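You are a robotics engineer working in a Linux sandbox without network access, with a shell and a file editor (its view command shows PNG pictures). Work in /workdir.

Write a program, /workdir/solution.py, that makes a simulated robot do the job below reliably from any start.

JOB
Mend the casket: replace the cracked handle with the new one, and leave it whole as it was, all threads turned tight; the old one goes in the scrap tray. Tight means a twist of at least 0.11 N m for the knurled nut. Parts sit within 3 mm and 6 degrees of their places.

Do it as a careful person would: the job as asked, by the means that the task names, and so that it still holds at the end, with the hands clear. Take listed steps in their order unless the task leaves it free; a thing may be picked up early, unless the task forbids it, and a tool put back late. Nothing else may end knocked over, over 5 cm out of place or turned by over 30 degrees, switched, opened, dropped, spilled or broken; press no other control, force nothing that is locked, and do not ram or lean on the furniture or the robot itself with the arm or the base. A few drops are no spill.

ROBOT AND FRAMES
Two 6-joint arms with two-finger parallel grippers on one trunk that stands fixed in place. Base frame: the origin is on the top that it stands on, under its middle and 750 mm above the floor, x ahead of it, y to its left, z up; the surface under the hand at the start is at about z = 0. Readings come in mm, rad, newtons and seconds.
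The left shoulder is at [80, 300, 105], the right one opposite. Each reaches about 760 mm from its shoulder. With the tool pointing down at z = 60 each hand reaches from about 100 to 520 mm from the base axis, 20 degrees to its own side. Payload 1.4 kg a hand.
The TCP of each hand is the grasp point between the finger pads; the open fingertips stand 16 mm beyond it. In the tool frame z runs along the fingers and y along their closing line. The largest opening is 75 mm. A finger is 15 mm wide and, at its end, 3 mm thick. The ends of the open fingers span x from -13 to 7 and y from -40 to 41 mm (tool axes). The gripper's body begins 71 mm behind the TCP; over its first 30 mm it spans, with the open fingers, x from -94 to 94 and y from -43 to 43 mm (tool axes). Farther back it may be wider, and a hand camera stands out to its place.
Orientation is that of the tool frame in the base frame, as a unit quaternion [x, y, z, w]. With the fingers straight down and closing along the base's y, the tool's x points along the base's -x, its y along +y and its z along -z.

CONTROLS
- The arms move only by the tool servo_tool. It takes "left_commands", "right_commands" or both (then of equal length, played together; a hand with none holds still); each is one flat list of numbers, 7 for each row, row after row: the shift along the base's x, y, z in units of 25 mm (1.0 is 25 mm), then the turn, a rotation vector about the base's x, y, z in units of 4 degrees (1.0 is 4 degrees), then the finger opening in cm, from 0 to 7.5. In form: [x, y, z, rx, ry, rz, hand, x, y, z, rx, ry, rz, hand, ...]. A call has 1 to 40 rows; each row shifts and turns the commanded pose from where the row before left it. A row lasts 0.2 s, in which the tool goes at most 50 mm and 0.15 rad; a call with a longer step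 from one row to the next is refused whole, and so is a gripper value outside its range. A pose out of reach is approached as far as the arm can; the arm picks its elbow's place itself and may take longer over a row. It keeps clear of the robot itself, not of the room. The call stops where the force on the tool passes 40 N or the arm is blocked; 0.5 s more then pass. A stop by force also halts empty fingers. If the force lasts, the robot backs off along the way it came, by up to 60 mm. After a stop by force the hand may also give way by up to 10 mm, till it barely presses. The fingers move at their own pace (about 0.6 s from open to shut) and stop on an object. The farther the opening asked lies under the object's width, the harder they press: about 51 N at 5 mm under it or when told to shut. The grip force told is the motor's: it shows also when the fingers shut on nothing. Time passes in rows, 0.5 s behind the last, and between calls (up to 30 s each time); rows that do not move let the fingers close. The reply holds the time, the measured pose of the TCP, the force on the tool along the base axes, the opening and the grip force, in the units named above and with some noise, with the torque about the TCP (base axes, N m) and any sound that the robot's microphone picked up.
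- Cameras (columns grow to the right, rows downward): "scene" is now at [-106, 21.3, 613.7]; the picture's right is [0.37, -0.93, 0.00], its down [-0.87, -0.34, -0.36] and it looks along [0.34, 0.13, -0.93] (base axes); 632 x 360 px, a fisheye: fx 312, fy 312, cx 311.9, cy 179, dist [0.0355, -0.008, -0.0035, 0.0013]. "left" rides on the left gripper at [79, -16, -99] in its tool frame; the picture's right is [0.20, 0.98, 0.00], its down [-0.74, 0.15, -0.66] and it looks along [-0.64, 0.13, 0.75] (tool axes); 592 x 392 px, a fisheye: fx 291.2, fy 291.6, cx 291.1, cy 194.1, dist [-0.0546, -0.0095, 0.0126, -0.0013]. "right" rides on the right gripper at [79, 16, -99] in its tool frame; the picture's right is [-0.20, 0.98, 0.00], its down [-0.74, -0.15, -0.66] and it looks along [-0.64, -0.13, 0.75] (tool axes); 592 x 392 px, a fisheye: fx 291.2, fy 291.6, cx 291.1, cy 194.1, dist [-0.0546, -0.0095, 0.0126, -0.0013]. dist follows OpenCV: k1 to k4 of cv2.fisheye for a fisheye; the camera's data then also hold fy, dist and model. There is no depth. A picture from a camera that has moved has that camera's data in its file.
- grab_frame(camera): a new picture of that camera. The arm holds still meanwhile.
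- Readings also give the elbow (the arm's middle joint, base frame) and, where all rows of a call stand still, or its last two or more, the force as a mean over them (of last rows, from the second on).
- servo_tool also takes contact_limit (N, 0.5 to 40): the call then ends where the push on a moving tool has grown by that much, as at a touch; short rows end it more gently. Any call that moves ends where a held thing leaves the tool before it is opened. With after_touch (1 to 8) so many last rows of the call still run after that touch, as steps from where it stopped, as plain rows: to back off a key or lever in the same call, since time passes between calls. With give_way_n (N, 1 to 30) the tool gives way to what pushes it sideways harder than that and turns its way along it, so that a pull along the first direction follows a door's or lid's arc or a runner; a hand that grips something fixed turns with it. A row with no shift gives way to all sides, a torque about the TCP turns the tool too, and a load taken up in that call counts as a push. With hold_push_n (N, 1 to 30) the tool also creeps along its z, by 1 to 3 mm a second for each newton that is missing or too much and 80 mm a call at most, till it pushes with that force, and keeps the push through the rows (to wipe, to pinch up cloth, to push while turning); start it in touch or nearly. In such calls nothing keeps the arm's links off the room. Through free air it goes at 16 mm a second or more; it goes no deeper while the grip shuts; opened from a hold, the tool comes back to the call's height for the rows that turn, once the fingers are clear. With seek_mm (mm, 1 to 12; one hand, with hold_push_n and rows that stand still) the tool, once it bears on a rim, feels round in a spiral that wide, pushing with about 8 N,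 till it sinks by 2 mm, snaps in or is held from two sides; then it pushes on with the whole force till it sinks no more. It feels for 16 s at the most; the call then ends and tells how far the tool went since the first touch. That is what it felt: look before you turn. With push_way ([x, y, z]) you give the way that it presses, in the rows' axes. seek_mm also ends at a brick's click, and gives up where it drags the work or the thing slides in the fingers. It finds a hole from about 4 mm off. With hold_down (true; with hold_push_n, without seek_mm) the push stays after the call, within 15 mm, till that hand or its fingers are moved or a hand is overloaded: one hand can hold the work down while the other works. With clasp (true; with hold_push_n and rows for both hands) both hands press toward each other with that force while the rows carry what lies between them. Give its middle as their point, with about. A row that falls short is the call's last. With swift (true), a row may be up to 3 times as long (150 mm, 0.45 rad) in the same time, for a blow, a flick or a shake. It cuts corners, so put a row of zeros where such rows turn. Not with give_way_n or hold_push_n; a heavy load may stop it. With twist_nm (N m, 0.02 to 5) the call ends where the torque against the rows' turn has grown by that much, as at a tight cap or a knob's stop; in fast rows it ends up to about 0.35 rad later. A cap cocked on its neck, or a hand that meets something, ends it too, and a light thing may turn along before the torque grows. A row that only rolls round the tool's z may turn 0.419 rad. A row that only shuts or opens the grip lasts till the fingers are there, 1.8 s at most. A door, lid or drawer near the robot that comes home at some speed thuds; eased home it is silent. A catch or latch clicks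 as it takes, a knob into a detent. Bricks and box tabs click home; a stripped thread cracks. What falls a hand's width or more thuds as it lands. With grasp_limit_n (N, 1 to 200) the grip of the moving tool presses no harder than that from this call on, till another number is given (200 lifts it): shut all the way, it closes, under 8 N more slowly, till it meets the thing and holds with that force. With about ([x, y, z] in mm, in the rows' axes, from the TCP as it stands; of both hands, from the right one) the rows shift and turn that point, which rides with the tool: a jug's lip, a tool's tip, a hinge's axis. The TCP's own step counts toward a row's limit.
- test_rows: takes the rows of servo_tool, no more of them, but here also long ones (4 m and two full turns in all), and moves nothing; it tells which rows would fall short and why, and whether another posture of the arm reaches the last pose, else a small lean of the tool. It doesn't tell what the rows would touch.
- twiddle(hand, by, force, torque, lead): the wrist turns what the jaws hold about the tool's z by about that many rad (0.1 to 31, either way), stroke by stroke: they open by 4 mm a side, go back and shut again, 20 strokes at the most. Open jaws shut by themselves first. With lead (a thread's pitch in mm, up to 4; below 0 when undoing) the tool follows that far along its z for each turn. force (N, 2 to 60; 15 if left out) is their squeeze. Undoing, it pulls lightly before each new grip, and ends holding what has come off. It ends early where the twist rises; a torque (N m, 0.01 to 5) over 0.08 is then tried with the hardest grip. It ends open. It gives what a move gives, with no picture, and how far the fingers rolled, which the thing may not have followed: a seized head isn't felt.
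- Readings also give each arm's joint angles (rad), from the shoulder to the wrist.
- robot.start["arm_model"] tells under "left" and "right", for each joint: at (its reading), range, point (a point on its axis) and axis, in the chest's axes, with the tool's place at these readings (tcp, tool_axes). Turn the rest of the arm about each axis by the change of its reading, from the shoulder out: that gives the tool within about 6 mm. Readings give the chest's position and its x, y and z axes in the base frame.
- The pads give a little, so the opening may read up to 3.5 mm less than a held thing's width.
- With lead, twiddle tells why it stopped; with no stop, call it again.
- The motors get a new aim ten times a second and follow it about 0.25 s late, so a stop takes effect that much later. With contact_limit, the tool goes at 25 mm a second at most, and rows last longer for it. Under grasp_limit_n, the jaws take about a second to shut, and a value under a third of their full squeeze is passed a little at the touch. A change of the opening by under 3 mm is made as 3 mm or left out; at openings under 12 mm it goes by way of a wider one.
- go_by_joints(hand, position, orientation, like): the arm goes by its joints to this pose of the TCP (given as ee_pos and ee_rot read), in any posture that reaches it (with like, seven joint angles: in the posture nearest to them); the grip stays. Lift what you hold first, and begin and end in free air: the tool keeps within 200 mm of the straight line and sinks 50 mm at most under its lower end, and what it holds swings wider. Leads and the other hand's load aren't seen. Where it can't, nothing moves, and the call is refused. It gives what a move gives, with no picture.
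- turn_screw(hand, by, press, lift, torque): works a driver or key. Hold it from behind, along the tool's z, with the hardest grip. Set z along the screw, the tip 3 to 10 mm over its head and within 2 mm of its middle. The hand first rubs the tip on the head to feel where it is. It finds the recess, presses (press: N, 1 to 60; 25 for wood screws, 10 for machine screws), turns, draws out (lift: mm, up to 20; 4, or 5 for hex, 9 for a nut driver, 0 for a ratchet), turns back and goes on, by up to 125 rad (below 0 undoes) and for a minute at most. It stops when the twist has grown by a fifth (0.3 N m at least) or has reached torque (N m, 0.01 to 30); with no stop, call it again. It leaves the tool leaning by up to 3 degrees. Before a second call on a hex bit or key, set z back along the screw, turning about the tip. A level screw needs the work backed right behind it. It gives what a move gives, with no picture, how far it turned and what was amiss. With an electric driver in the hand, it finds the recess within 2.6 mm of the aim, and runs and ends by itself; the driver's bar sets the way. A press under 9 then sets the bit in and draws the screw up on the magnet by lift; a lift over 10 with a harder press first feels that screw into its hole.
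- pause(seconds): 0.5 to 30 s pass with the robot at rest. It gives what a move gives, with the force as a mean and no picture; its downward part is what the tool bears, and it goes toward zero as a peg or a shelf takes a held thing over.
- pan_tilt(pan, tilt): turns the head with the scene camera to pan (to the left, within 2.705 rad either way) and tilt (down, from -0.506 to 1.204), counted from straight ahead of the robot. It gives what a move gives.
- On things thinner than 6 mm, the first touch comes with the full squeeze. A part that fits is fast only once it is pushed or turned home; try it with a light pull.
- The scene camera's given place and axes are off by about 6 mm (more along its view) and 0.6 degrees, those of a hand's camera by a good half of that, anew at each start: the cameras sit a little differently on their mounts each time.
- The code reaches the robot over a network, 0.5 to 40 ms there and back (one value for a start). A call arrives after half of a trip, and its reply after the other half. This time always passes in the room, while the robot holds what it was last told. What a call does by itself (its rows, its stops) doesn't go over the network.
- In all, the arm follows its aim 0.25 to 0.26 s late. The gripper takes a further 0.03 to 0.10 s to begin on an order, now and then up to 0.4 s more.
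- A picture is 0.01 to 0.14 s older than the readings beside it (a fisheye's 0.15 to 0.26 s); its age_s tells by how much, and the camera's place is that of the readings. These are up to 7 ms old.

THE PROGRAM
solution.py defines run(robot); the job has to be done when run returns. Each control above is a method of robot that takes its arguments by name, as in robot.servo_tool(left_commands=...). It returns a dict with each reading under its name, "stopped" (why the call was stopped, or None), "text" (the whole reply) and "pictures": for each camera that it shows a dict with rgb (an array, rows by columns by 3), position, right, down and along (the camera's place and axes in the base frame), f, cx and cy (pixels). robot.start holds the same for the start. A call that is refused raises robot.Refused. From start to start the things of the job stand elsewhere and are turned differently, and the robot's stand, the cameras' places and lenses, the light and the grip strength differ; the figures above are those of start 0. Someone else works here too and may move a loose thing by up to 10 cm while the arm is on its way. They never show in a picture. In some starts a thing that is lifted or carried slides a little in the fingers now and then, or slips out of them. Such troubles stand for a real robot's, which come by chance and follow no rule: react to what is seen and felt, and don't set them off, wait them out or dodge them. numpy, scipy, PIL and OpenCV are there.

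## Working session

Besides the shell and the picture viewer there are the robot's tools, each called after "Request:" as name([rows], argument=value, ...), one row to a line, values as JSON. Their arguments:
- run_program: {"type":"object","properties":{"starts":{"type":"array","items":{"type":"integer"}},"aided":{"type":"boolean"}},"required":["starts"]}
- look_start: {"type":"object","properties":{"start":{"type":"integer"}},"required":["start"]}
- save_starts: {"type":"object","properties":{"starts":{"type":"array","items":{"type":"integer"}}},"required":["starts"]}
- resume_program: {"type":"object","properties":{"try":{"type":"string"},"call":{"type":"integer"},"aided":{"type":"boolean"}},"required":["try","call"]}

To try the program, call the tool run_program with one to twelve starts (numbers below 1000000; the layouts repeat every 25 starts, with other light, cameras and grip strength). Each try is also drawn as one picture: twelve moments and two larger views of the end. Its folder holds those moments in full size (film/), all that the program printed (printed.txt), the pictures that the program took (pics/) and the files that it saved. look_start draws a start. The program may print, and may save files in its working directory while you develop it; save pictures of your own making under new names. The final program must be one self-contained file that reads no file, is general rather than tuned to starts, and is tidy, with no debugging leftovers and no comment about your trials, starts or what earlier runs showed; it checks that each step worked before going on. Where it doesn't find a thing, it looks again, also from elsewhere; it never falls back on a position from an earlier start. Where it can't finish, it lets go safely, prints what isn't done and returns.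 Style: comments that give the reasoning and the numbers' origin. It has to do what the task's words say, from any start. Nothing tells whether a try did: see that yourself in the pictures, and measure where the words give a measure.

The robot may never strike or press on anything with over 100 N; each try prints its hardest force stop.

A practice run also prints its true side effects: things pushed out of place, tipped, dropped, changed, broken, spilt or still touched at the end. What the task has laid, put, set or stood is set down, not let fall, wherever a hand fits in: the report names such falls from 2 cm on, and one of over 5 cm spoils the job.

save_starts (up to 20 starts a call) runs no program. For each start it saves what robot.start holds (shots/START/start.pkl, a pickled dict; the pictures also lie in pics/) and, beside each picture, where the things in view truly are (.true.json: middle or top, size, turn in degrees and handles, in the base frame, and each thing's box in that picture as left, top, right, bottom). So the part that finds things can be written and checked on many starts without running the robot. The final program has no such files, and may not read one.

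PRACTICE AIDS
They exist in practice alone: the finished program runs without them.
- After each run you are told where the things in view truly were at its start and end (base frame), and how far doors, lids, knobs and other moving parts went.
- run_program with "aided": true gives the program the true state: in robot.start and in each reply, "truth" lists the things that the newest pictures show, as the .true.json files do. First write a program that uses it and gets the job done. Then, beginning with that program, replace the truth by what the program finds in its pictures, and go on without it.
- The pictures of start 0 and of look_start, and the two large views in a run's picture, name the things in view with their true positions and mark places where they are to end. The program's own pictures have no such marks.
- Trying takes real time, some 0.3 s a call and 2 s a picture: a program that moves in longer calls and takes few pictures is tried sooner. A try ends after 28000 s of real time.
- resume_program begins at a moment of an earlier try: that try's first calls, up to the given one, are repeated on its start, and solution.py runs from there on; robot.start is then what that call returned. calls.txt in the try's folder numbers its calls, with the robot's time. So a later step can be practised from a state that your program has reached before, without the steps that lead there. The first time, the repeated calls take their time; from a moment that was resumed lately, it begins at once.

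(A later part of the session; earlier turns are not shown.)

```bash
cd /workdir && sed -n 1,420p solution.py
```

```text
"""Mends the casket: nuts and collars off, cracked handle into the tray, new handle on, collars and nuts back.

The arms are soft and their readings are some millimetres and degrees off, while the parts fit their studs to within
a millimetre. So the fine work is steered by the hand's camera: the seam round the lid tells where the hand is over
the casket, and the same picture tells how a part lies in the fingers. Every step checks its own result. If that is
wrong, the hand lays down what it holds and the step begins again from a fresh look.

Lengths are in mm and angles in rad. A frame is (x, y, yaw) on the bench; the casket's x runs through its two studs.
"""

import collections
import contextlib
import itertools

import cv2
import numpy as np
from scipy.spatial.transform import Rotation

# The things' shapes, measured in the cameras' pictures. Heights count from the bench.
CASKET = (112.0, 60.0)        # half length and half width
LID = 62.0                    # height of the lid's top
STITCH = (104.0, 52.0, 7.0)   # half sides and corner radius of the seam round the lid
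STUD_X, STUD_TOP = 80.0, 84.0
SHANK = 70.0                  # below its thread a stud is plain, with a ledge that can hold up a part
PITCH = 1.0                   # mm a turn, right-handed
THREAD = 6.0                  # turns from a nut's seat to where it rests loose on the stud's tip
TRAY = (112.5, 40.0, 26.0)    # half length, half width and height
HANDLE = (93.9, 11.9)         # half length and half width
TAB = 5.0                     # thickness of a handle's flat ends
# Middle line of a handle's bow: distance from its middle, height, half width, half thickness.
BOW = np.array([[0, 28, 9, 7], [15, 27, 9, 7], [30, 23.5, 9, 6.5], [40, 19, 9, 6], [48, 13, 9, 5], [61, 3, 9, 2.5]])
BOW_WIDTH = 17.0              # as the fingers read it: 18 when they are upright, 16 when tilted

# How the hands work.
PINCH = 11.0      # things are held this far beyond the TCP, 5 mm short of the fingertips
OPEN = 75.0       # the widest opening, at which the fingers hide least
AJAR = 38.0       # an opening that leaves 6 mm to each side of a nut or a collar
STRAY = 7.0       # how far the fingers may stray from their way when they come down
HOVER = 112.0     # height of the pinch at which the fingertips clear a handle on the lid by 10 mm
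CRUISE = 125.0    # the same for a handle in the fingers, whose ends hang 28 mm lower, and the studs
OUTLOOK = 135.0   # from this height the hand's camera takes in the whole lid, or the tray
GRIP = 30         # N on a nut: the pads slip round it at 0.011 N m for each N, so at three times "tight"
TRIES = 4         # goes at a step

UP = np.array([0.0, 0.0, 1.0])
TURN = 2 * np.pi


class Trouble(Exception):
    """Something is not as the step at hand needs it."""


# ---------------------------------------------------------------- geometry

def spin(axis, angle):
    """Rotation matrix about a unit axis."""
    x, y, z = axis
    cross = np.array([[0, -z, y], [z, 0, -x], [-y, x, 0]])
    return np.eye(3) + np.sin(angle) * cross + (1 - np.cos(angle)) * cross @ cross


def rotvec(matrix):
    """The rotation vector of a rotation matrix."""
    return Rotation.from_matrix(matrix).as_rotvec()


def turned(vector):
    """The rotation matrix of a rotation vector."""
    return Rotation.from_rotvec(vector).as_matrix()


def wrap(angle):
    """The same direction, within half a turn of zero."""
    return (angle + np.pi) % TURN - np.pi


def align(angle):
    """The least turn that lines up two things whose ends are alike and whose yaws differ by angle."""
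    return wrap(2 * angle) / 2


def heading(axes):
    """The yaw of a thing with these axes."""
    return np.arctan2(axes[1, 0], axes[0, 0])


def tool_axes(yaw, lean=0.0, tilt=0.0):
    """Fingers down and the camera facing along yaw; the tips lean that way and tilt to the left of it."""
    return spin(UP, yaw) @ spin((0, 1, 0), -lean) @ spin((1, 0, 0), tilt) @ np.diag([-1.0, 1.0, -1.0])


def tool_angles(axes, near):
    """The inverse of tool_axes, with the yaw that is nearest to a given one."""
    yaw, pitch, tilt = Rotation.from_matrix(axes @ np.diag([-1.0, 1.0, -1.0])).as_euler("ZYX")
    return near + wrap(yaw - near), -pitch, tilt


def place(frame, points):
    """Points of a thing that lies at a frame, in the base frame."""
    return np.asarray(points, float) @ spin(UP, frame[2]).T + [frame[0], frame[1], 0]


def local(frame, points):
    """The inverse of place."""
    return (np.asarray(points, float) - [frame[0], frame[1], 0]) @ spin(UP, frame[2])


def box_distance(xy, a, b, r=0.0):
    """Signed distance from the rounded rectangle with half sides a and b."""
    d = np.abs(xy[..., :2]) - [a - r, b - r]
    return np.linalg.norm(np.maximum(d, 0), axis=-1) + np.minimum(d.max(-1), 0) - r


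def circle(radius, z, count, x=0.0):
    """Points and tangents of a level circle, anticlockwise."""
    angle = (np.arange(count) + 0.5) * TURN / count
    c, s = np.cos(angle), np.sin(angle)
    return np.c_[x + radius * c, radius * s, 0 * c + z], np.c_[-s, c, 0 * c]


def polyline(corners, z, step):
    """Points and tangents along level straight edges, keeping half a step off the corners."""
    points, tangents = [], []
    corners = np.c_[corners, np.full(len(corners), z)]
    for a, b in zip(corners, corners[1:]):
        count = max(round(np.linalg.norm(b - a) / step), 1)
        points += [a + (b - a) * (k + 0.5) / count for k in range(count)]
        tangents += [(b - a) / np.linalg.norm(b - a)] * count
    return np.array(points), np.array(tangents)


def rectangle(a, b, z, step):
    """Points and tangents round a level rectangle with half sides a and b, anticlockwise."""
    return polyline([(a, -b), (a, b), (-a, b), (-a, -b), (a, -b)], z, step)


def silhouette(points, tangents, eye):
    """The outline of a prism with this top: where the eye sees a wall from outside, it runs along the wall's foot."""
    facing = ((eye - points) * np.cross(tangents, UP)).sum(1) > 0
    return np.c_[points[:, :2], np.where(facing, 0, points[:, 2])], tangents


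def join(*outlines):
    """Several outlines as one."""
    return tuple(np.vstack(each) for each in zip(*outlines))


def bow(x):
    """Height, half width and half thickness of a handle's bow at x from its middle."""
    return [np.interp(np.abs(x), BOW[:, 0], column) for column in BOW[:, 1:].T]


# ---------------------------------------------------------------- pictures

class View:
    """One fisheye picture, with the pose that its camera is believed to have."""

    def __init__(self, picture):
        self.rgb = picture["rgb"].astype(np.float32)
        self.focal = np.array([picture["f"], picture["fy"]])
        self.centre = np.array([picture["cx"], picture["cy"]])
        self.dist = np.array(picture["dist"])
        self.pos = np.array(picture["position"], float)
        axes = np.array([picture["right"], picture["down"], picture["along"]]).T
        self.axes = Rotation.from_matrix(axes).as_matrix()
        # Hue as log(red / green) and log(green / blue): free of shade, and of the colour cast once the
        # grey bench is taken as neutral.
        logs = np.log(cv2.GaussianBlur(self.rgb, (0, 0), 0.7) + 6)
        hue = logs[..., :2] - logs[..., 1:]
        grey = (np.abs(hue).max(2) < 0.17) & (self.rgb[..., 1] > 70)
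        self.red, self.yellow = np.moveaxis(hue - (np.median(hue[grey], 0) if grey.any() else 0), 2, 0)
        self.light = logs[..., 1] - (np.median(logs[..., 1][grey]) if grey.any() else 4.8)
        # 1 where the picture shows the room: the lens ends 1.12 rad off its axis.
        radius = np.linalg.norm(np.indices(self.light.shape)[::-1].transpose(1, 2, 0) - self.centre, axis=2)
        self.clear = (radius < 1.12 * self.stretch(1.12) * self.focal[0]).astype(np.float32)

    def share(self, colour):
        """How surely each pixel has the colour, 0 to 1. The ramps end short of the things' own (red, yellow) hues."""
        def ramp(value, low, high):
            return np.clip((value - low) / (high - low), 0, 1).astype(np.float32)

        red, yellow = self.red, self.yellow
        if colour == "green":     # the casket: -0.15 to -0.29, 0.13
            return ramp(yellow - red, 0.1, 0.22) * ramp(red, -0.02, -0.08)
        if colour == "tan":       # the new handle: 0.40, 0.55
            return ramp(np.minimum(red / 0.4, yellow / 0.55), 0.15, 0.85)
        if colour == "red":       # the tray: 0.8, 0.1
            return ramp(red - yellow, 0.1, 0.6)
        if colour == "brass":     # the nuts: 0.2, over 0.6
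            return ramp(yellow - np.abs(red), 0.2, 0.45) * ramp(red, -0.08, 0.02)
        # the cracked handle: 0.19, 0.18 and half as bright as the bench
        return ramp(np.minimum(red, yellow), 0.04, 0.12) * ramp(red, 0.5, 0.35) * ramp(self.light, -0.15, -0.4)

    def stretch(self, angle):
        """The factor by which OpenCV's fisheye model stretches an angle off the axis."""
        return np.polyval([*self.dist[::-1], 1.0], angle * angle)

    def pixels(self, points):
        """Where points of the base frame appear in the picture."""
        p = (np.asarray(points, float) - self.pos) @ self.axes
        radius = np.hypot(p[..., 0], p[..., 1]) + 1e-9
        angle = np.minimum(np.arctan2(radius, p[..., 2]), 1.4)   # the lens formula folds over farther out
        return p[..., :2] * (angle * self.stretch(angle) / radius)[..., None] * self.focal + self.centre

    def rays(self, pixels):
        """Unit rays in the camera's own axes."""
        m = (np.asarray(pixels, float) - self.centre) / self.focal
        radius = np.hypot(m[..., 0], m[..., 1]) + 1e-9
        angle = radius
        for _ in range(8):
            angle = radius / self.stretch(angle)
        return np.concatenate([m * (np.sin(angle) / radius)[..., None], np.cos(angle)[..., None]], -1)

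    def hit(self, rays, z):
        """Where the rays meet the level plane at height z (far away if they don't)."""
        d = rays @ self.axes.T
        return self.pos + d * ((z - self.pos[2]) / np.minimum(d[..., 2], -1e-3))[..., None]


def sample(image, pixels):
    """Interpolated values of an image at an array of pixels; zero outside it."""
    shape = pixels.shape[:-1]
    flat = pixels.reshape(-1, 2).astype(np.float32)
    grid = np.resize(flat, (len(flat) // 256 + 1, 256, 2))   # remap takes no side longer than 32767
    values = cv2.remap(image, grid[..., 0], grid[..., 1], cv2.INTER_LINEAR)
    return values.reshape(-1, *image.shape[2:])[:len(flat)].reshape(shape + image.shape[2:])


def peak(profiles, offsets):
    """Offset and height of each row's highest value, refined by a parabola."""
    rows = np.arange(len(profiles))
    i = np.clip(profiles.argmax(1), 1, len(offsets) - 2)
    a, b, c = (profiles[rows, i + k] for k in (-1, 0, 1))
    shift = np.clip(0.5 * (a - c) / np.minimum(a - 2 * b + c, -1e-6), -1, 1)
    return offsets[i] + shift * (offsets[1] - offsets[0]), b


def robust_fit(residuals, mean, cov, start, scale, rounds=3):
    """Gauss-Newton with Cauchy weights and a Gaussian prior; gives the estimate and its covariance."""
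    info = np.linalg.inv(cov)
    steps = 1e-3 * np.sqrt(np.diag(cov))
    x = np.array(start, float)
    for _ in range(rounds):
        r = residuals(x)
        jac = np.array([(residuals(x + h * e) - r) / h for h, e in zip(steps, np.eye(len(x)))]).T
        weight = 1 / (scale ** 2 + r ** 2)
        total = jac.T @ (weight[:, None] * jac) + info
        x -= np.linalg.solve(total, jac.T @ (weight * r) + info @ (x - mean))
    return x, np.linalg.inv(total)


def search(view, image, inside, outside, centre, span, yaws, cell=3.0):
    """Tries a shape at every place within span of centre; gives the best frame and its score.

    The score is the image's mean at the inside points less that at the outside ones.
    """
    points = np.vstack([inside, outside])
    weights = np.r_[np.full(len(inside), 1 / len(inside)), np.full(len(outside), -1 / max(len(outside), 1))]
    rim = int(np.linalg.norm(points[:, :2], axis=1).max() / cell) + 1
    nx, ny = (2 * (np.ones(2) * span // cell) + 1).astype(int)
    grid = np.mgrid[-rim:nx + rim, -rim:ny + rim].transpose(1, 2, 0) - [nx // 2, ny // 2]
    grid = grid * cell + centre[:2]
    maps = {z: sample(image, view.pixels(np.dstack([grid, np.full(grid.shape[:2], z)]))) for z in set(points[:, 2])}
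    best = (None, -1.0)
    for yaw in yaws:
        score = np.zeros((nx, ny), np.float32)
        cells = np.round(place((0, 0, yaw), points)[:, :2] / cell).astype(int) + rim
        for (i, j), z, weight in zip(cells, points[:, 2], weights):
            score += np.float32(weight) * maps[z][i:i + nx, j:j + ny]
        i, j = np.unravel_index(score.argmax(), score.shape)
        if score[i, j] > best[1]:
            best = (np.r_[grid[i + rim, j + rim], yaw], float(score[i, j]))
    return best


def fit_outline(view, image, outline, start, spread, reaches, floor):
    """Moves outline(x) -> (points, tangents) onto the image's edges; x is expected within spread of start.

    The image is to fall outward across the outline (a colour image: to change), by more than floor for each
    pixel; each round looks one of the reaches (pixels) to both sides. Gives x and, for each point, whether such an
    edge lies on it and whether the point is in sight at all.
    """
    x = np.array(start, float)
    for reach in reaches:
        points, tangents = outline(x)
        edge = view.pixels(points)
        along = view.pixels(points + 0.01 * tangents) - edge
        normal = along[:, ::-1] * [-1, 1] / (np.linalg.norm(along, axis=1)[:, None] + 1e-12)
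        offsets = np.arange(-reach, reach + 0.1, 0.5)
        slopes = np.gradient(sample(image, edge[:, None] + offsets[:, None] * normal[:, None]), 0.5, axis=1)
        shift, slope = peak(-slopes if image.ndim == 2 else np.linalg.norm(slopes, axis=2), offsets)
        shown = sample(view.clear, edge) > 0.99
        good = (sample(view.clear, edge + (shift + 1)[:, None] * normal) > 0.99) & shown
        good &= (slope > floor) & (np.abs(shift) < reach - 0.25)
        seen = edge + shift[:, None] * normal

        def residuals(x):
            return ((seen - view.pixels(outline(x)[0])) * normal).sum(1) * good

        x, _ = robust_fit(residuals, np.array(start, float), np.diag(spread) ** 2, x, reach / 8)
    return x, good & (np.abs(residuals(x)) < 0.8), shown


# ---------------------------------------------------------------- the arms

class Arm:
    """One arm, steered joint by joint through the poses that servo_tool takes.

    A joint rests anywhere within a friction band round its aim, so the aim is put ahead of the wanted
    angle by that band. The true angles are the read ones plus offsets that the pictures tell.
    A pose is (x, y, z, yaw, lean, tilt): the pinch point, and the angles of tool_axes.
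    """

    JOINTS = [0, 1, 3, 4, 5, 6]                       # the third of the seven listed joints is a dummy
    BAND = np.array([6, 18, 17, 12, 12, 16]) * 1e-3   # how far each joint typically lags behind a slow aim
    DITHER = np.array([35, -30, 26, -22, 19, -16, 13, -10, 0]) * 1e-3   # from well over the band down to nothing

    def __init__(self, robot, side):
        self.robot, self.side = robot, side
        start = robot.start
        model = start["arm_model"][side]
        chest, axes = np.array(start["chest position"]), np.array(start["chest axes"]).T
        self.zero = np.array(model["at"])[self.JOINTS]
        self.low, self.high = np.array(model["range"])[self.JOINTS].T
        self.points = np.array(model["point"])[self.JOINTS] @ axes.T + chest
        self.hinges = np.array(model["axis"])[self.JOINTS] @ axes.T
        self.hinges /= np.linalg.norm(self.hinges, axis=1)[:, None]
        self.zero_pos = axes @ model["tcp"] + chest
        self.zero_axes = Rotation.from_matrix(axes @ np.array(model["tool_axes"]).T).as_matrix()
        self.offsets = np.zeros(6)
        self.band = np.array([-self.BAND, self.BAND])   # going down and up; they change with the posture
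        self.drift = np.array([0.004, 0.004, 0.003])    # rad: where the shaken wrist comes to rest beside its aim
        self.eye = None                                 # the camera's place and axes in the tool frame
        self.tracker = Tracker(self)
        self.read(start)
        self.aim = self.q.copy()
        self.opening = OPEN

    def forward(self, q, ahead=0.0):
        """The point that far ahead of the TCP, the tool's axes and the Jacobian at these joint angles."""
        turn, shift = np.eye(3), np.zeros(3)
        hinges, points = [], []
        for hinge, point, angle in zip(self.hinges, self.points, q - self.zero):
            hinges.append(turn @ hinge)
            points.append(turn @ point + shift)
            step = spin(hinge, angle)
            shift = shift + turn @ (point - step @ point)
            turn = turn @ step
        axes = turn @ self.zero_axes
        pos = turn @ self.zero_pos + shift + ahead * axes[:, 2]
        hinges = np.array(hinges)
        return pos, axes, np.vstack([np.cross(hinges, pos - points).T, hinges.T])

    def bearing(self, point):
        """The direction in which a point lies from the arm's foot."""
        return np.arctan2(point[1] - self.points[0, 1], point[0] - self.points[0, 0])

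    def angles(self, pose, near=None):
        """The joint readings at which the tool truly has this pose, or None."""
        if near is None:
            bearing = self.bearing(pose)
            near = np.r_[-bearing, self.zero[1:5], pose[3] - bearing]
        q, axes = near + self.offsets, tool_axes(*pose[3:])
        scale = np.array([1, 1, 1, 200, 200, 200])   # a turn counts like a shift at 200 mm
        for _ in range(20):
            p, a, jac = self.forward(q, PINCH)
            error = np.r_[pose[:3] - p, rotvec(axes @ a.T)] * scale
            if np.linalg.norm(error) < 0.02:
                return q - self.offsets
            jac = jac * scale[:, None]
            step = np.linalg.solve(jac.T @ jac + 4 * np.eye(6), jac.T @ error)
            q += step * min(1, 0.5 / np.abs(step).max())
        return None

    def room(self, pose):
        """How far the nearest joint is from its end in this pose (rad); below zero if out of reach."""
        q = self.angles(np.array(pose, float))
        return -1.0 if q is None else min((q - self.low).min(), (self.high - q).min())

    def read(self, reply):
        """Takes in a reply. The angles come rounded to 0.1 degrees, so the finer TCP reading refines them."""
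        self.reply = reply
        q = np.array(reply[self.side + "_joint angles"])[self.JOINTS]
        pos, axes, jac = self.forward(q)
        turn = Rotation.from_quat(reply[self.side + "_ee_rot"]).as_matrix() @ axes.T
        weight = np.r_[[1 / 0.1] * 3, [1 / 6e-4] * 9]
        error = np.r_[reply[self.side + "_ee_pos"] - pos, rotvec(turn), np.zeros(6)]
        system = np.vstack([jac, np.eye(6)])
        self.q = q + np.linalg.lstsq(system * weight[:, None], error * weight, rcond=None)[0]
        self.width = reply[self.side + "_gripper_width"]
        self.force = np.array(reply[self.side + "_ft_force"])
        self.moment = np.array(reply[self.side + "_moment"])

    def frame(self):
        """Where the pinch point truly is and how the tool is turned, as far as is known."""
        return self.forward(self.q + self.offsets, PINCH)[:2]

    def pose(self):
        """The same as a pose."""
        point, axes = self.frame()
        return np.r_[point, tool_angles(axes, self.bearing(point))]

    def rows(self, aims):
        """The rows that lead the robot from the present aim through these, in its units of 25 mm, 4 degrees and cm."""
        pos, axes, _ = self.forward(self.aim)
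        rows = []
        for aim in aims:
            p, a, _ = self.forward(aim)
            rows += [*(p - pos) / 25, *np.degrees(rotvec(a @ axes.T)) / 4, self.opening / 10]
            pos, axes = p, a
        return {self.side + "_commands": [float(v) for v in rows]}

    def send(self, aims, opening=None, **options):
        """Plays joint aims as rows. The first row after a lag may be long, hence swift."""
        self.opening = self.opening if opening is None else opening
        aims = np.clip(aims, self.low + 0.03, self.high - 0.03)   # nearer to its end, a joint upsets the others
        for k in range(0, len(aims), 40):
            reply = self.robot.servo_tool(**self.rows(aims[k:k + 40]), swift=True, **options)
            self.read(reply)
            self.aim = aims[:k + 40][-1]
```

```bash
cd /workdir && sed -n 420,860p solution.py
```

```text
            self.aim = aims[:k + 40][-1]
            if reply["stopped"] or "out of reach" in reply["text"]:
                self.anchor()
                raise Trouble(f"the {self.side} arm was stopped: {reply['stopped'] or 'out of reach'}")

    def anchor(self):
        """Gives the robot the present pose outright, which moves the joints by 2 mrad at the most.

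        Rows are relative and nothing tells where the robot's aim lies: after a stop it is unknown, and
        otherwise it strays by up to 1 mrad a call.
        """
        self.aim = self.q.copy()
        pos, axes, _ = self.forward(self.aim)
        with contextlib.suppress(self.robot.Refused):   # even then the readings lead each move to its goal
            self.read(self.robot.go_by_joints(hand=self.side, position=pos.tolist(),
                                              orientation=Rotation.from_matrix(axes).as_quat().tolist(),
                                              like=self.reply[self.side + "_joint angles"]))

    def clear(self, above, pose):
        """Whether the robot lets the arm come down to a pose, and its aim lead it, without meeting itself."""
        q = self.angles(pose)
        down, up = self.band + [[-0.015], [0.015]]
        aims = [q + [0, up[1], elbow[2], wrist[3], 0, 0] for elbow in (down, up) for wrist in (down, up)]
        return "short" not in self.robot.test_rows(**self.rows([self.angles(above), *aims]))["text"]

    def path(self, start, end, step, turn):
        """Joint angles along the straight way between two poses, at most step and turn apart, eased in and out."""
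        size = max(np.linalg.norm(end[:3] - start[:3]) / step, np.linalg.norm(end[3:] - start[3:]) / turn)
        count = int(np.ceil(size + min(size, 1)))
        speed = np.minimum(np.minimum(np.arange(1, count + 1), np.arange(count, 0, -1)), 2.0)
        path, q = [], None
        for t in np.cumsum(speed) / speed.sum():
            q = self.angles(start + t * (end - start), q)
            if q is None:
                raise Trouble(f"the {self.side} arm has no way to {np.round(end[:3])}")
            path.append(np.clip(q, self.low + 0.03, self.high - 0.03))
        return path

    def lead(self, path):
        """The aims that drag the joints along a path of angles."""
        aims, at, lead = [], self.q.copy(), np.clip(self.aim - self.q, *self.band)
        for q in path:
            moves = np.abs(q - at) > 1.2e-3
            lead = np.where(moves, np.where(q < at, *self.band), lead)
            at = np.where(moves, q, at)
            aims.append(at + lead)
        # The wrist follows 0.1 s (half a row) later than the big joints, so it is sent that much earlier,
        # but not in the row before it starts: there the fingers may still have to open or shut.
        aims, steps = np.array(aims), np.diff([self.q, *path, path[-1]], axis=0)
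        aims[:, 3:] += 0.48 * steps[1:, 3:] * steps[:-1].any(1)[:, None]
        return aims

    def follow(self, path, opening=None):
        """Goes along a path in free air, and learns from how the joints end how wide their bands are here."""
        way = path[-1] - [self.q, *path][max(len(path) - 3, 0)]
        way[5] = 0   # the roll is still creeping when a call ends
        self.send(self.lead(path), opening)
        for band, sign in zip(self.band, (-1, 1)):
            lag = sign * np.clip(sign * (self.aim - self.q), 0.003, 0.04)
            band += 0.5 * (lag - band) * (sign * way > 0.012)

    def move(self, *poses, opening=None, step=36.0, turn=0.11):
        """Goes through the poses on straight ways; the steps stay a quarter under the robot's limits for a row."""
        path, start = [], self.pose()
        for pose in np.array(poses, float):
            path += self.path(start, pose, step, turn)
            start = pose
        if path:
            self.follow(path, opening)

    def grip(self, opening, force=200):
        """Opens or shuts the fingers where they are; the jolt would set off a joint that is still being pushed."""
        self.send([self.slack()] * 2, opening, grasp_limit_n=force)

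    def settle(self, pose, within=2.5, height=1.2, tries=3):
        """Edges all joints on until the tool is within a degree and so many mm of the pose.

        The shoulder alone then mends the height.
        """
        for _ in range(tries):
            p, a, jac = self.forward(self.q + self.offsets, PINCH)
            error, turn = pose[:3] - p, rotvec(tool_axes(*pose[3:]) @ a.T)
            if np.linalg.norm(turn) < 0.016 and np.linalg.norm(error[:2]) < within:
                break
            step = np.linalg.solve(jac, np.r_[error, turn])
            step /= max(1, np.abs(step).max() / 0.05)
            lead, band = self.aim - self.q, np.where(step < 0, *self.band)
            ahead = band * np.clip(lead / band, 0.9, 2.0)   # a joint that has stuck is pushed harder
            self.send([self.q + np.where(np.abs(step) > 1.5e-3, step + ahead, np.clip(lead, *0.7 * self.band))] * 2)
        for _ in range(3):
            high = self.frame()[0][2] - pose[2]
            if abs(high) > height:
                self.sink(high)

    def slack(self):
        """The aims at which no joint is about to move."""
        return self.q + self.band.mean(0)

    def nudge(self, point, shift, turn, free):
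        """Shifts a point that rides with the tool sideways, and turns it about the vertical, by the wrist alone.

        Pushed slowly, a joint sticks and then jumps by up to 3 mm at the fingertips. Shaken ever more gently
        it comes to rest within 0.3 mm of the aim, but for a steady drift that is learnt while the tool is free.
        """
        pinch, start = self.frame()
        rider, goal, drift = start.T @ (point - pinch), point + shift, self.drift
        self.anchor()
        big = self.slack()[:3]
        for k in range(4):
            pinch, axes, jac = self.forward(self.q + self.offsets, PINCH)
            error = np.r_[(goal - pinch - axes @ rider)[:2], STUD_X * (turn - rotvec(axes @ start.T)[2])]
            if k and np.linalg.norm(error) < 0.35:
                break
            moves = jac[:3, 3:] + np.cross(jac[3:, 3:].T, axes @ rider).T
            wrist = self.q[3:] + np.linalg.solve(np.vstack([moves[:2], STUD_X * jac[5, 3:]]), error)
            self.send([np.r_[big, wrist - drift + swing] for swing in self.DITHER])
            drift = np.clip(drift + 0.7 * (self.q[3:] - wrist), -0.03, 0.03)
        if free:
            self.drift = drift

    def descent(self, point):
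        """How a point that rides with the tool moves for each radian that the shoulder lowers the arm."""
        pinch, _, jac = self.forward(self.q + self.offsets, PINCH)
        return jac[:3, 1] + np.cross(jac[3:, 1], point - pinch)

    def sink(self, depth, point=None):
        """Lowers the pinch point or another (below 0: lifts it) by the shoulder alone; gives how far it went.

        The shoulder is about level with the lid, so this way is nearly vertical, while the other joints stay
        held by their friction. At 80 N m a radian, whatever is met gets a push of 4 to 7 N.
        """
        pinch, axes = self.frame()
        point = pinch if point is None else point
        rider, lever = axes.T @ (point - pinch), -self.descent(point)[2]
        sign, band = np.sign(depth), abs(self.band[int(depth > 0), 1])
        most = max(2 * band, 0.02) + 0.01 if depth > 0 else 0.06   # at rest it may stick twice as hard
        aims = np.tile(self.slack(), (int(abs(depth) / 2) + 2, 1))
        aims[:, 1] = self.q[1] + sign * band + np.linspace(0, depth / lever, len(aims))
        for _ in range(6):
            self.send(aims)
            pinch, axes = self.frame()
            went, lag = (point - pinch - axes @ rider)[2], sign * (self.aim[1] - self.q[1])
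            if sign * (depth - went) < 0.8 or lag > most - 0.002:
                break
            aims = aims[-1:]
            aims[0, 1] = self.q[1] + sign * min(lag + 0.006, most)
        return went

    def look(self):
        """A picture from the hand's camera, placed by the joint angles. The wrist needs a moment to come to rest."""
        self.read(self.robot.pause(seconds=0.5))
        view = View(self.robot.grab_frame(camera=self.side)["pictures"][self.side])
        self.mount(view, self.offsets)
        self.mask(view)
        return view

    def mount(self, view, offsets):
        """Puts a view's camera where it would be with these joint offsets."""
        pos, axes, _ = self.forward(self.q + offsets)
        view.pos, view.axes = pos + axes @ self.eye[0], axes @ self.eye[1]

    def fingers(self, opening):
        """Points all over each finger, from the pinch point in the tool's axes."""
        corners = FINGER + [0, opening / 2, -PINCH]
        cloud = corners[:, None, None] + np.linspace(0, 1, 6)[:, None] * (corners - corners[:, None])[:, :, None]
        return [cloud.reshape(-1, 3) * [1, sign, 1] for sign in (-1, 1)]

    def mask(self, view):
        """Marks what the fingers and, from row 300 on, the palm hide."""
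        point, axes = self.frame()
        for finger in self.fingers(self.width):
            hull = cv2.convexHull(view.pixels(finger @ axes.T + point).round().astype(np.int32))
            cv2.fillConvexPoly(view.clear, hull, 0)
        view.clear[300:] = 0
        view.clear = cv2.erode(view.clear, np.ones((5, 5)))


# ---------------------------------------------------------------- the hand's camera and the fingers

# Corners of a finger's outline in the tool frame (x, distance out from the pad, z), triangulated from
# pictures at several openings, and the edges between them: (from, to, which finger, samples).
FINGER = np.array([[-52.99, 2.45, -38.0], [-6.61, -0.41, 13.59], [5.53, 0.49, 16.41], [6.16, 3.01, 13.5],
                   [6.36, 7.5, -12.37], [6.35, 22.92, -49.31], [6.6, 25.97, -61.4], [-45.0, 24.33, -62.7],
                   [4.26, 25.04, -68.0]])
FINGER_EDGES = [(0, 1, -1, 20), (1, 2, -1, 2), (2, 3, -1, 1), (3, 4, -1, 8), (4, 5, -1, 14), (5, 6, -1, 2),
                (6, 7, -1, 8), (8, 5, 1, 6), (5, 4, 1, 12), (4, 3, 1, 8), (3, 2, 1, 1), (2, 1, 1, 3), (1, 0, 1, 14)]


def find_eye(view, side, reply):
    """The camera's place and axes in the tool frame, from the outline of the open fingers; None if unsure."""
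    mirror = 1 if side == "left" else -1
    tool = Rotation.from_quat(reply[side + "_ee_rot"]).as_matrix()
    view.pos, view.axes = tool.T @ (view.pos - reply[side + "_ee_pos"]), tool.T @ view.axes
    half = [0, reply[side + "_gripper_width"] / 2, 0]
    points, tangents = [], []
    for a, b, finger, count in FINGER_EDGES:
        flip = [1, finger * mirror, 1]
        for t in np.arange(1, count + 1) / (count + 1):
            points.append((FINGER[a] + t * (FINGER[b] - FINGER[a]) + half) * flip)
            tangents.append((FINGER[b] - FINGER[a]) * flip * mirror)
    points, tangents = np.array(points), np.array(tangents)
    dark = -cv2.GaussianBlur(view.rgb.mean(2), (0, 0), 0.7)

    def outline(x):
        """The fingers as the camera would see them if it were shifted by x[:3] and turned by x[3:]."""
        return (points - x[:3] - view.pos) @ turned(x[3:]) + view.pos, tangents

    # The mount is off by up to about 10 mm: first try a grid of shifts for dark fingers on a lighter ground.
    # Where the ground is dark too no edge shows, so a good half of the outline has to do.
    along = view.pixels(points + 0.01 * tangents) - view.pixels(points)
    normal = along[:, ::-1] * [-1, 1] / np.linalg.norm(along, axis=1)[:, None]
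    shifts = np.mgrid[-12:13:1.5, -8:9:1.0, -12:13:1.5].reshape(3, -1).T
    edge = view.pixels(points - shifts[:, None])
    contrast = np.clip(sample(dark, edge - 2 * normal) - sample(dark, edge + 2 * normal), -15, 15).sum(1)
    x, on, _ = fit_outline(view, dark, outline, np.r_[shifts[contrast.argmax()], 0, 0, 0],
                           [3.5, 2.5, 3.5, 0.004, 0.004, 0.004], (5, 3, 2.5), 6)
    return (view.pos + x[:3], turned(x[3:]) @ view.axes) if on.mean() > 0.55 else None


# ---------------------------------------------------------------- the lid's stitches

def stitches(view):
    """Pixels on thin cream lines, their normals, and whether there is green to both sides."""
    smooth = cv2.GaussianBlur(np.log(view.rgb @ np.float32([0.7, 0.3, 0]) + 20), (0, 0), 1.0)
    gy, gx = np.gradient(smooth)
    xx, yy = cv2.Sobel(smooth, -1, 2, 0, ksize=1), cv2.Sobel(smooth, -1, 0, 2, ksize=1)
    xy = np.gradient(gx, axis=0)
    curve = (xx + yy) / 2 - np.hypot((xx - yy) / 2, xy)
    angle = 0.5 * np.arctan2(2 * xy, xx - yy) + np.pi / 2
    normal = np.dstack([np.cos(angle), np.sin(angle)])
    shift = normal * (-(gx * normal[..., 0] + gy * normal[..., 1]) / np.minimum(curve, -1e-6))[..., None]
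    # A crest curves down sharply across the line, and its top lies within the pixel.
    crest = (curve < -0.025) & (np.abs(shift).max(2) < 0.55)
    pixels, normal = np.argwhere(crest)[:, ::-1] + shift[crest], normal[crest]
    colours = cv2.GaussianBlur(view.rgb, (0, 0), 0.7)
    sides = pixels + np.array([-3.2, 3.2])[:, None, None] * normal
    # Thread adds much red, less green and little blue; the gleam on the lid's edge adds all three alike.
    r, g, b = (sample(colours, pixels) - sample(colours, sides).mean(0)).T
    cream = (r > 8) & (g > 0.35 * r) & (b < 0.78 * r)
    green = sample(view.share("green"), sides).min(0) > 0.3
    return pixels[cream], normal[cream], green[cream]


class Tracker:
    """Kalman filter for the casket's frame (x, y, yaw) and an arm's joint offsets, fed by the lid's seam."""

    def __init__(self, arm):
        self.arm, self.last = arm, None
        self.state = np.zeros(9)
        # The hand is off by "2 to 6 degrees", and most of that lies in the wrist.
        self.cov = np.diag([1, 1, 1, 0.012, 0.02, 0.025, 0.05, 0.04, 0.04]) ** 2

    @property
    def casket(self):
        """The casket's frame."""
        return self.state[:3]

    def guess(self, casket):
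        """Forgets where the casket was, in favour of a rough new place."""
        self.state[:3] = casket
        self.cov[:3], self.cov[:, :3] = 0, 0
        self.cov[:3, :3] = np.diag([22, 22, 0.1]) ** 2

    def update(self, view):
        """Takes in a picture; False if it doesn't show the lid about where it should be."""
        arm, seam = self.arm, stitches(view)
        # Sag changes the offsets a little with posture for good, and play by some 2.5 mrad for the moment.
        sag = 0 if self.last is None else 3e-4 + 0.002 * np.linalg.norm(arm.q - self.last)
        for pushed in (0.3, 3, 25):   # mm: the casket is light and creeps, or may have been moved
            cov = self.cov + np.diag([pushed, pushed, pushed / 150] + [sag] * 6) ** 2
            prior = cov + np.diag([0] * 3 + [0.0025] * 6) ** 2
            x, post, fits = self.fit(view, seam, self.state, prior)
            if fits:
                gain = cov @ np.linalg.inv(prior)
                self.state = self.state + gain @ (x - self.state)
                self.cov = cov + gain @ (post - prior) @ gain.T
                self.last, arm.offsets = arm.q, x[3:]
                break
        arm.mount(view, arm.offsets)
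        return fits

    def fit(self, view, seam, mean, prior):
        """The casket's frame and the arm's offsets that lay the stitches on the seam, and whether they do."""
        arm, (pixels, normal, green) = self.arm, seam
        rays = view.rays(pixels[:, None] + [[0, 0], [1, 0], [0, 1]])

        def on_lid(x, rays):
            """Where the rays meet the lid, in the casket's frame, if x is the state."""
            arm.mount(view, x[3:])
            return local(x, view.hit(rays, LID))

        x = mean.copy()
        if np.trace(prior[:2, :2]) > 100:   # a coarse search first, so that the fit starts on the right lines
            arm.mount(view, x[3:])
            image = np.zeros(view.light.shape, np.float32)
            image[tuple(np.clip(pixels[green].round().astype(int), 0, np.array(image.shape[::-1]) - 1).T[::-1])] = 1
            image = cv2.GaussianBlur(cv2.dilate(image, np.ones((7, 7))), (0, 0), 2)
            x[:3], _ = search(view, image, rectangle(*STITCH[:2], LID, 6)[0], np.zeros((0, 3)), x, 44,
                              x[2] + np.arange(-0.15, 0.16, 0.03), 2.0)
        for gate, scale in ((14, 4), (8, 2), (4, 1), (2, 0.5), (1.2, 0.5)):   # pixels
            d = box_distance(on_lid(x, rays), *STITCH)
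            slope = d[:, 1:] - d[:, :1]
            size = np.linalg.norm(slope, axis=1) + 1e-9   # mm for each pixel
            keep = (np.abs(d[:, 0]) < gate * size) & (np.abs((slope * normal).sum(1)) > 0.8 * size) & (size < 3)
            keep &= green | (gate < 5)
            x, post = robust_fit(lambda x: box_distance(on_lid(x, rays[keep, 0]), *STITCH) / size[keep],
                                 mean, prior, x, scale)
        # The seam in sight is 300 to 800 pixels long. A right fit leaves few stitches over, and its surprise, a
        # chi square of nine unknowns, passes 30 less than once in a thousand times.
        strays = green & (np.abs(d[:, 0]) > 2 * size) & (d[:, 0] < 4)
        surprise = (x - mean) @ np.linalg.solve(prior, x - mean)
        return x, post, keep.sum() > 200 and strays.sum() < 0.2 * keep.sum() and surprise < 30


# ---------------------------------------------------------------- the handles, the tray and the casket from afar

FITS = 0.6   # share of an outline that has to be found: a wrong pose meets one flank or one end at the most


def spot(view, thing, centre, span, level=0.0):
    """Looks for a thing within span of centre; gives its frame, good to some 10 mm, or None.

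    Points well inside its outline are to have its colour, and points 8 to 10 mm outside are not. In full view that
    would score 1; less is asked, since parts on the casket and in the tray, shade and the fingers all take some off.
    """
    if thing == "casket":
        colour, need = "green", 0.45
        inside = np.vstack([rectangle(*STITCH[:2], LID, 20)[0], rectangle(70, 30, LID, 25)[0]])
        outside = np.vstack([rectangle(122, 70, z, 25)[0] for z in (0, LID)])
    elif thing == "tray":
        colour, need = "red", 0.35
        inside = np.vstack([rectangle(106, 34, TRAY[2], 15)[0], rectangle(80, 10, TRAY[2], 25)[0]])
        outside = np.vstack([rectangle(120, 48, z, 20)[0] for z in (0, TRAY[2])])
    else:
        colour, need = ("tan" if thing == "new handle" else "brown"), 0.5
        x = np.r_[-90.0:91:7.5, -90, 90]
        line = np.c_[x, 0 * x, np.round(bow(x)[0] / 6) * 6 + level]
        inside = np.vstack([line + [0, y, 0] for y in (-4, 4)])
        beyond = [[x, y, level + 6] for x in (-108, -101, 101, 108) for y in (-6, -2, 2, 6)]
        outside = np.vstack([line + [0, y, 0] for y in (-21, 21)] + [beyond])
    image = (view.share(colour) - 0.35) * view.clear   # what is hidden speaks neither for a place nor against it
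    yaws = np.radians(np.arange(0, 180, 4))
    frame, score = search(view, image, inside, outside, np.array(centre, float), span, yaws)
    return frame if score > need else None


def handle_outline(view, origin, axes):
    """What the camera sees of a handle's edges: round its ends, the holes and the bow's flanks."""
    eye = (view.pos - origin) @ axes
    a, b = HANDLE
    points, tangents = polyline([(63, -b), (a, -b), (a, b), (63, b)], TAB, 2.5)   # the bow leaves the flat ends at 63
    points, tangents = silhouette(*join((points, tangents), (points * [-1, -1, 1], tangents * [-1, -1, 1])), eye)
    for hole, round_it in (circle(3.9, TAB, 16, x) for x in (-STUD_X, STUD_X)):
        points, tangents = join((points, tangents), (hole, -round_it))
    x = np.arange(-36.0, 37, 4)
    z, width, depth = bow(x)
    middle = np.c_[x, 0 * x, z]
    along = np.gradient(middle, axis=0)
    across = np.cross(along, middle - eye)
    oval = np.c_[depth, width, depth]
    flank = across * oval ** 2 / np.linalg.norm(across * oval, axis=1)[:, None]
    points, tangents = join((points, tangents), (middle + flank, -along), (middle - flank, along))
    return points @ axes.T + origin, tangents @ axes.T


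def fit_handle(view, origin, axes, spread, reaches, pivot=np.zeros(3)):
    """The new handle's pose near (origin, axes), and the share of its visible outline that was found.

    The spread is that of its shifts, and of its turns about the pivot.
    """
    def pose(x):
        """The handle shifted by x[:3] and turned by x[3:], in its own axes."""
        return origin + axes @ (x[:3] + pivot - turned(x[3:]) @ pivot), axes @ turned(x[3:])

    def outline(x):
        return handle_outline(view, *pose(x))

    # Red less blue is about 120 on the tan leather and near 0 on the bench and the lid alike. It doesn't tell
    # leather from a brass stud in the hole, so the last pixels are settled by all colours.
    colours = cv2.GaussianBlur(view.rgb, (0, 0), 0.6)
    x, _, _ = fit_outline(view, colours[..., 0] - colours[..., 2], outline, np.zeros(6), spread, reaches, 5)
    x, on, shown = fit_outline(view, colours, outline, x, spread, (2.5, 2), 7)
    return *pose(x), on.sum() / max(shown.sum(), 70)   # half of the outline counts as due, however much is hidden


def fit_tray(view, frame):
    """The tray's frame near a first guess, and the shares of its sides and of its better end that were found."""
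    rim, along = silhouette(*rectangle(*TRAY, 4), local(frame, view.pos))
    side, end = np.abs(rim[:, 0]) < TRAY[0] - 8, np.abs(rim[:, 1]) < TRAY[1] - 8   # clear of the round corners

    def outline(x):
        return place(x, rim) + x[3] * UP, along @ spin(UP, x[2]).T

    x, on, shown = fit_outline(view, view.share("red"), outline, np.r_[frame, 0], [8, 8, 0.05, 1], (20, 10, 5, 3), 0.05)
    ends = [on[each].sum() / max(shown[each].sum(), 10) for each in (end & (rim[:, 0] < 0), end & (rim[:, 0] > 0))]
    return x[:3], on[side].sum() / max(shown[side].sum(), 40), max(ends)


def measure(view, thing, centre, level):
    """The frame and level of the tray or a handle that lies within 130 mm of centre at about that level, or None."""
    frame = spot(view, thing, centre, 130, level)
    if frame is None or thing == "cracked handle":   # which only has to fit the open fingers and the tray
        return None if frame is None else np.r_[frame, level]
    # On the lid, a handle may well be propped up by a stud.
    spread = [5, 5, 8, 0.05, 0.1, 0.05] if level else [5, 5, 2.5, 0.01, 0.01, 0.05]
    fits = []
    for shift in (0, -12, 12, -24, 24):   # the search is least sure lengthwise
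        start = np.r_[place(frame, [shift, 0, 0])[:2], frame[2]]
        if thing == "tray":
            found, *shares = fit_tray(view, start)
            fits.append((min(shares), *found, 0.0))
        else:
            origin, axes, share = fit_handle(view, np.r_[start[:2], level], spin(UP, start[2]), spread, (12, 6, 3))
            fits.append((share, *origin[:2], heading(axes), origin[2]))
    share, *found = max(fits)
    return np.array(found) if share > FITS else None


# ---------------------------------------------------------------- the nuts and collars

def find_discs(view, disc, guess, span, need):
    """Looks for nuts or for collars that lie level at the height of guess, within span of it.

    Their tops mirror whatever is above, so brass or not is all that is asked of their colour: they are even rings
    that end in an edge outward and inward. A flawless ring would score 1, a real one in free view scores about 0.6,
    and between the fingers about 0.4. Gives the middles of their undersides, the best first.
    """
    cell, rim = 0.5, 30   # the picture is laid flat on a grid of half a mm, with 15 mm to spare all round
    half = int(span / cell)
    grid = np.mgrid[-half - rim:half + rim + 1, -half - rim:half + rim + 1, :1][..., 0].transpose(1, 2, 0) * cell
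    pixels = view.pixels(grid + guess + disc.height * UP)
    colours = cv2.GaussianBlur(np.log(sample(view.rgb, pixels) + 20), (0, 0), 0.6)
    clear, brass = sample(view.clear, pixels), sample(view.share("brass"), pixels)

    def at(image, radius, angle):
        """For every middle on the grid, the image's value at this point of a ring round it."""
        i, j = (rim + round(radius * f(angle) / cell) for f in (np.cos, np.sin))
        return image[i:i + 2 * half + 1, j:j + 2 * half + 1]

    def differ(a, b):
        """How unlike two colours are, 0 to 1; a third brighter or darker is a clear edge."""
```

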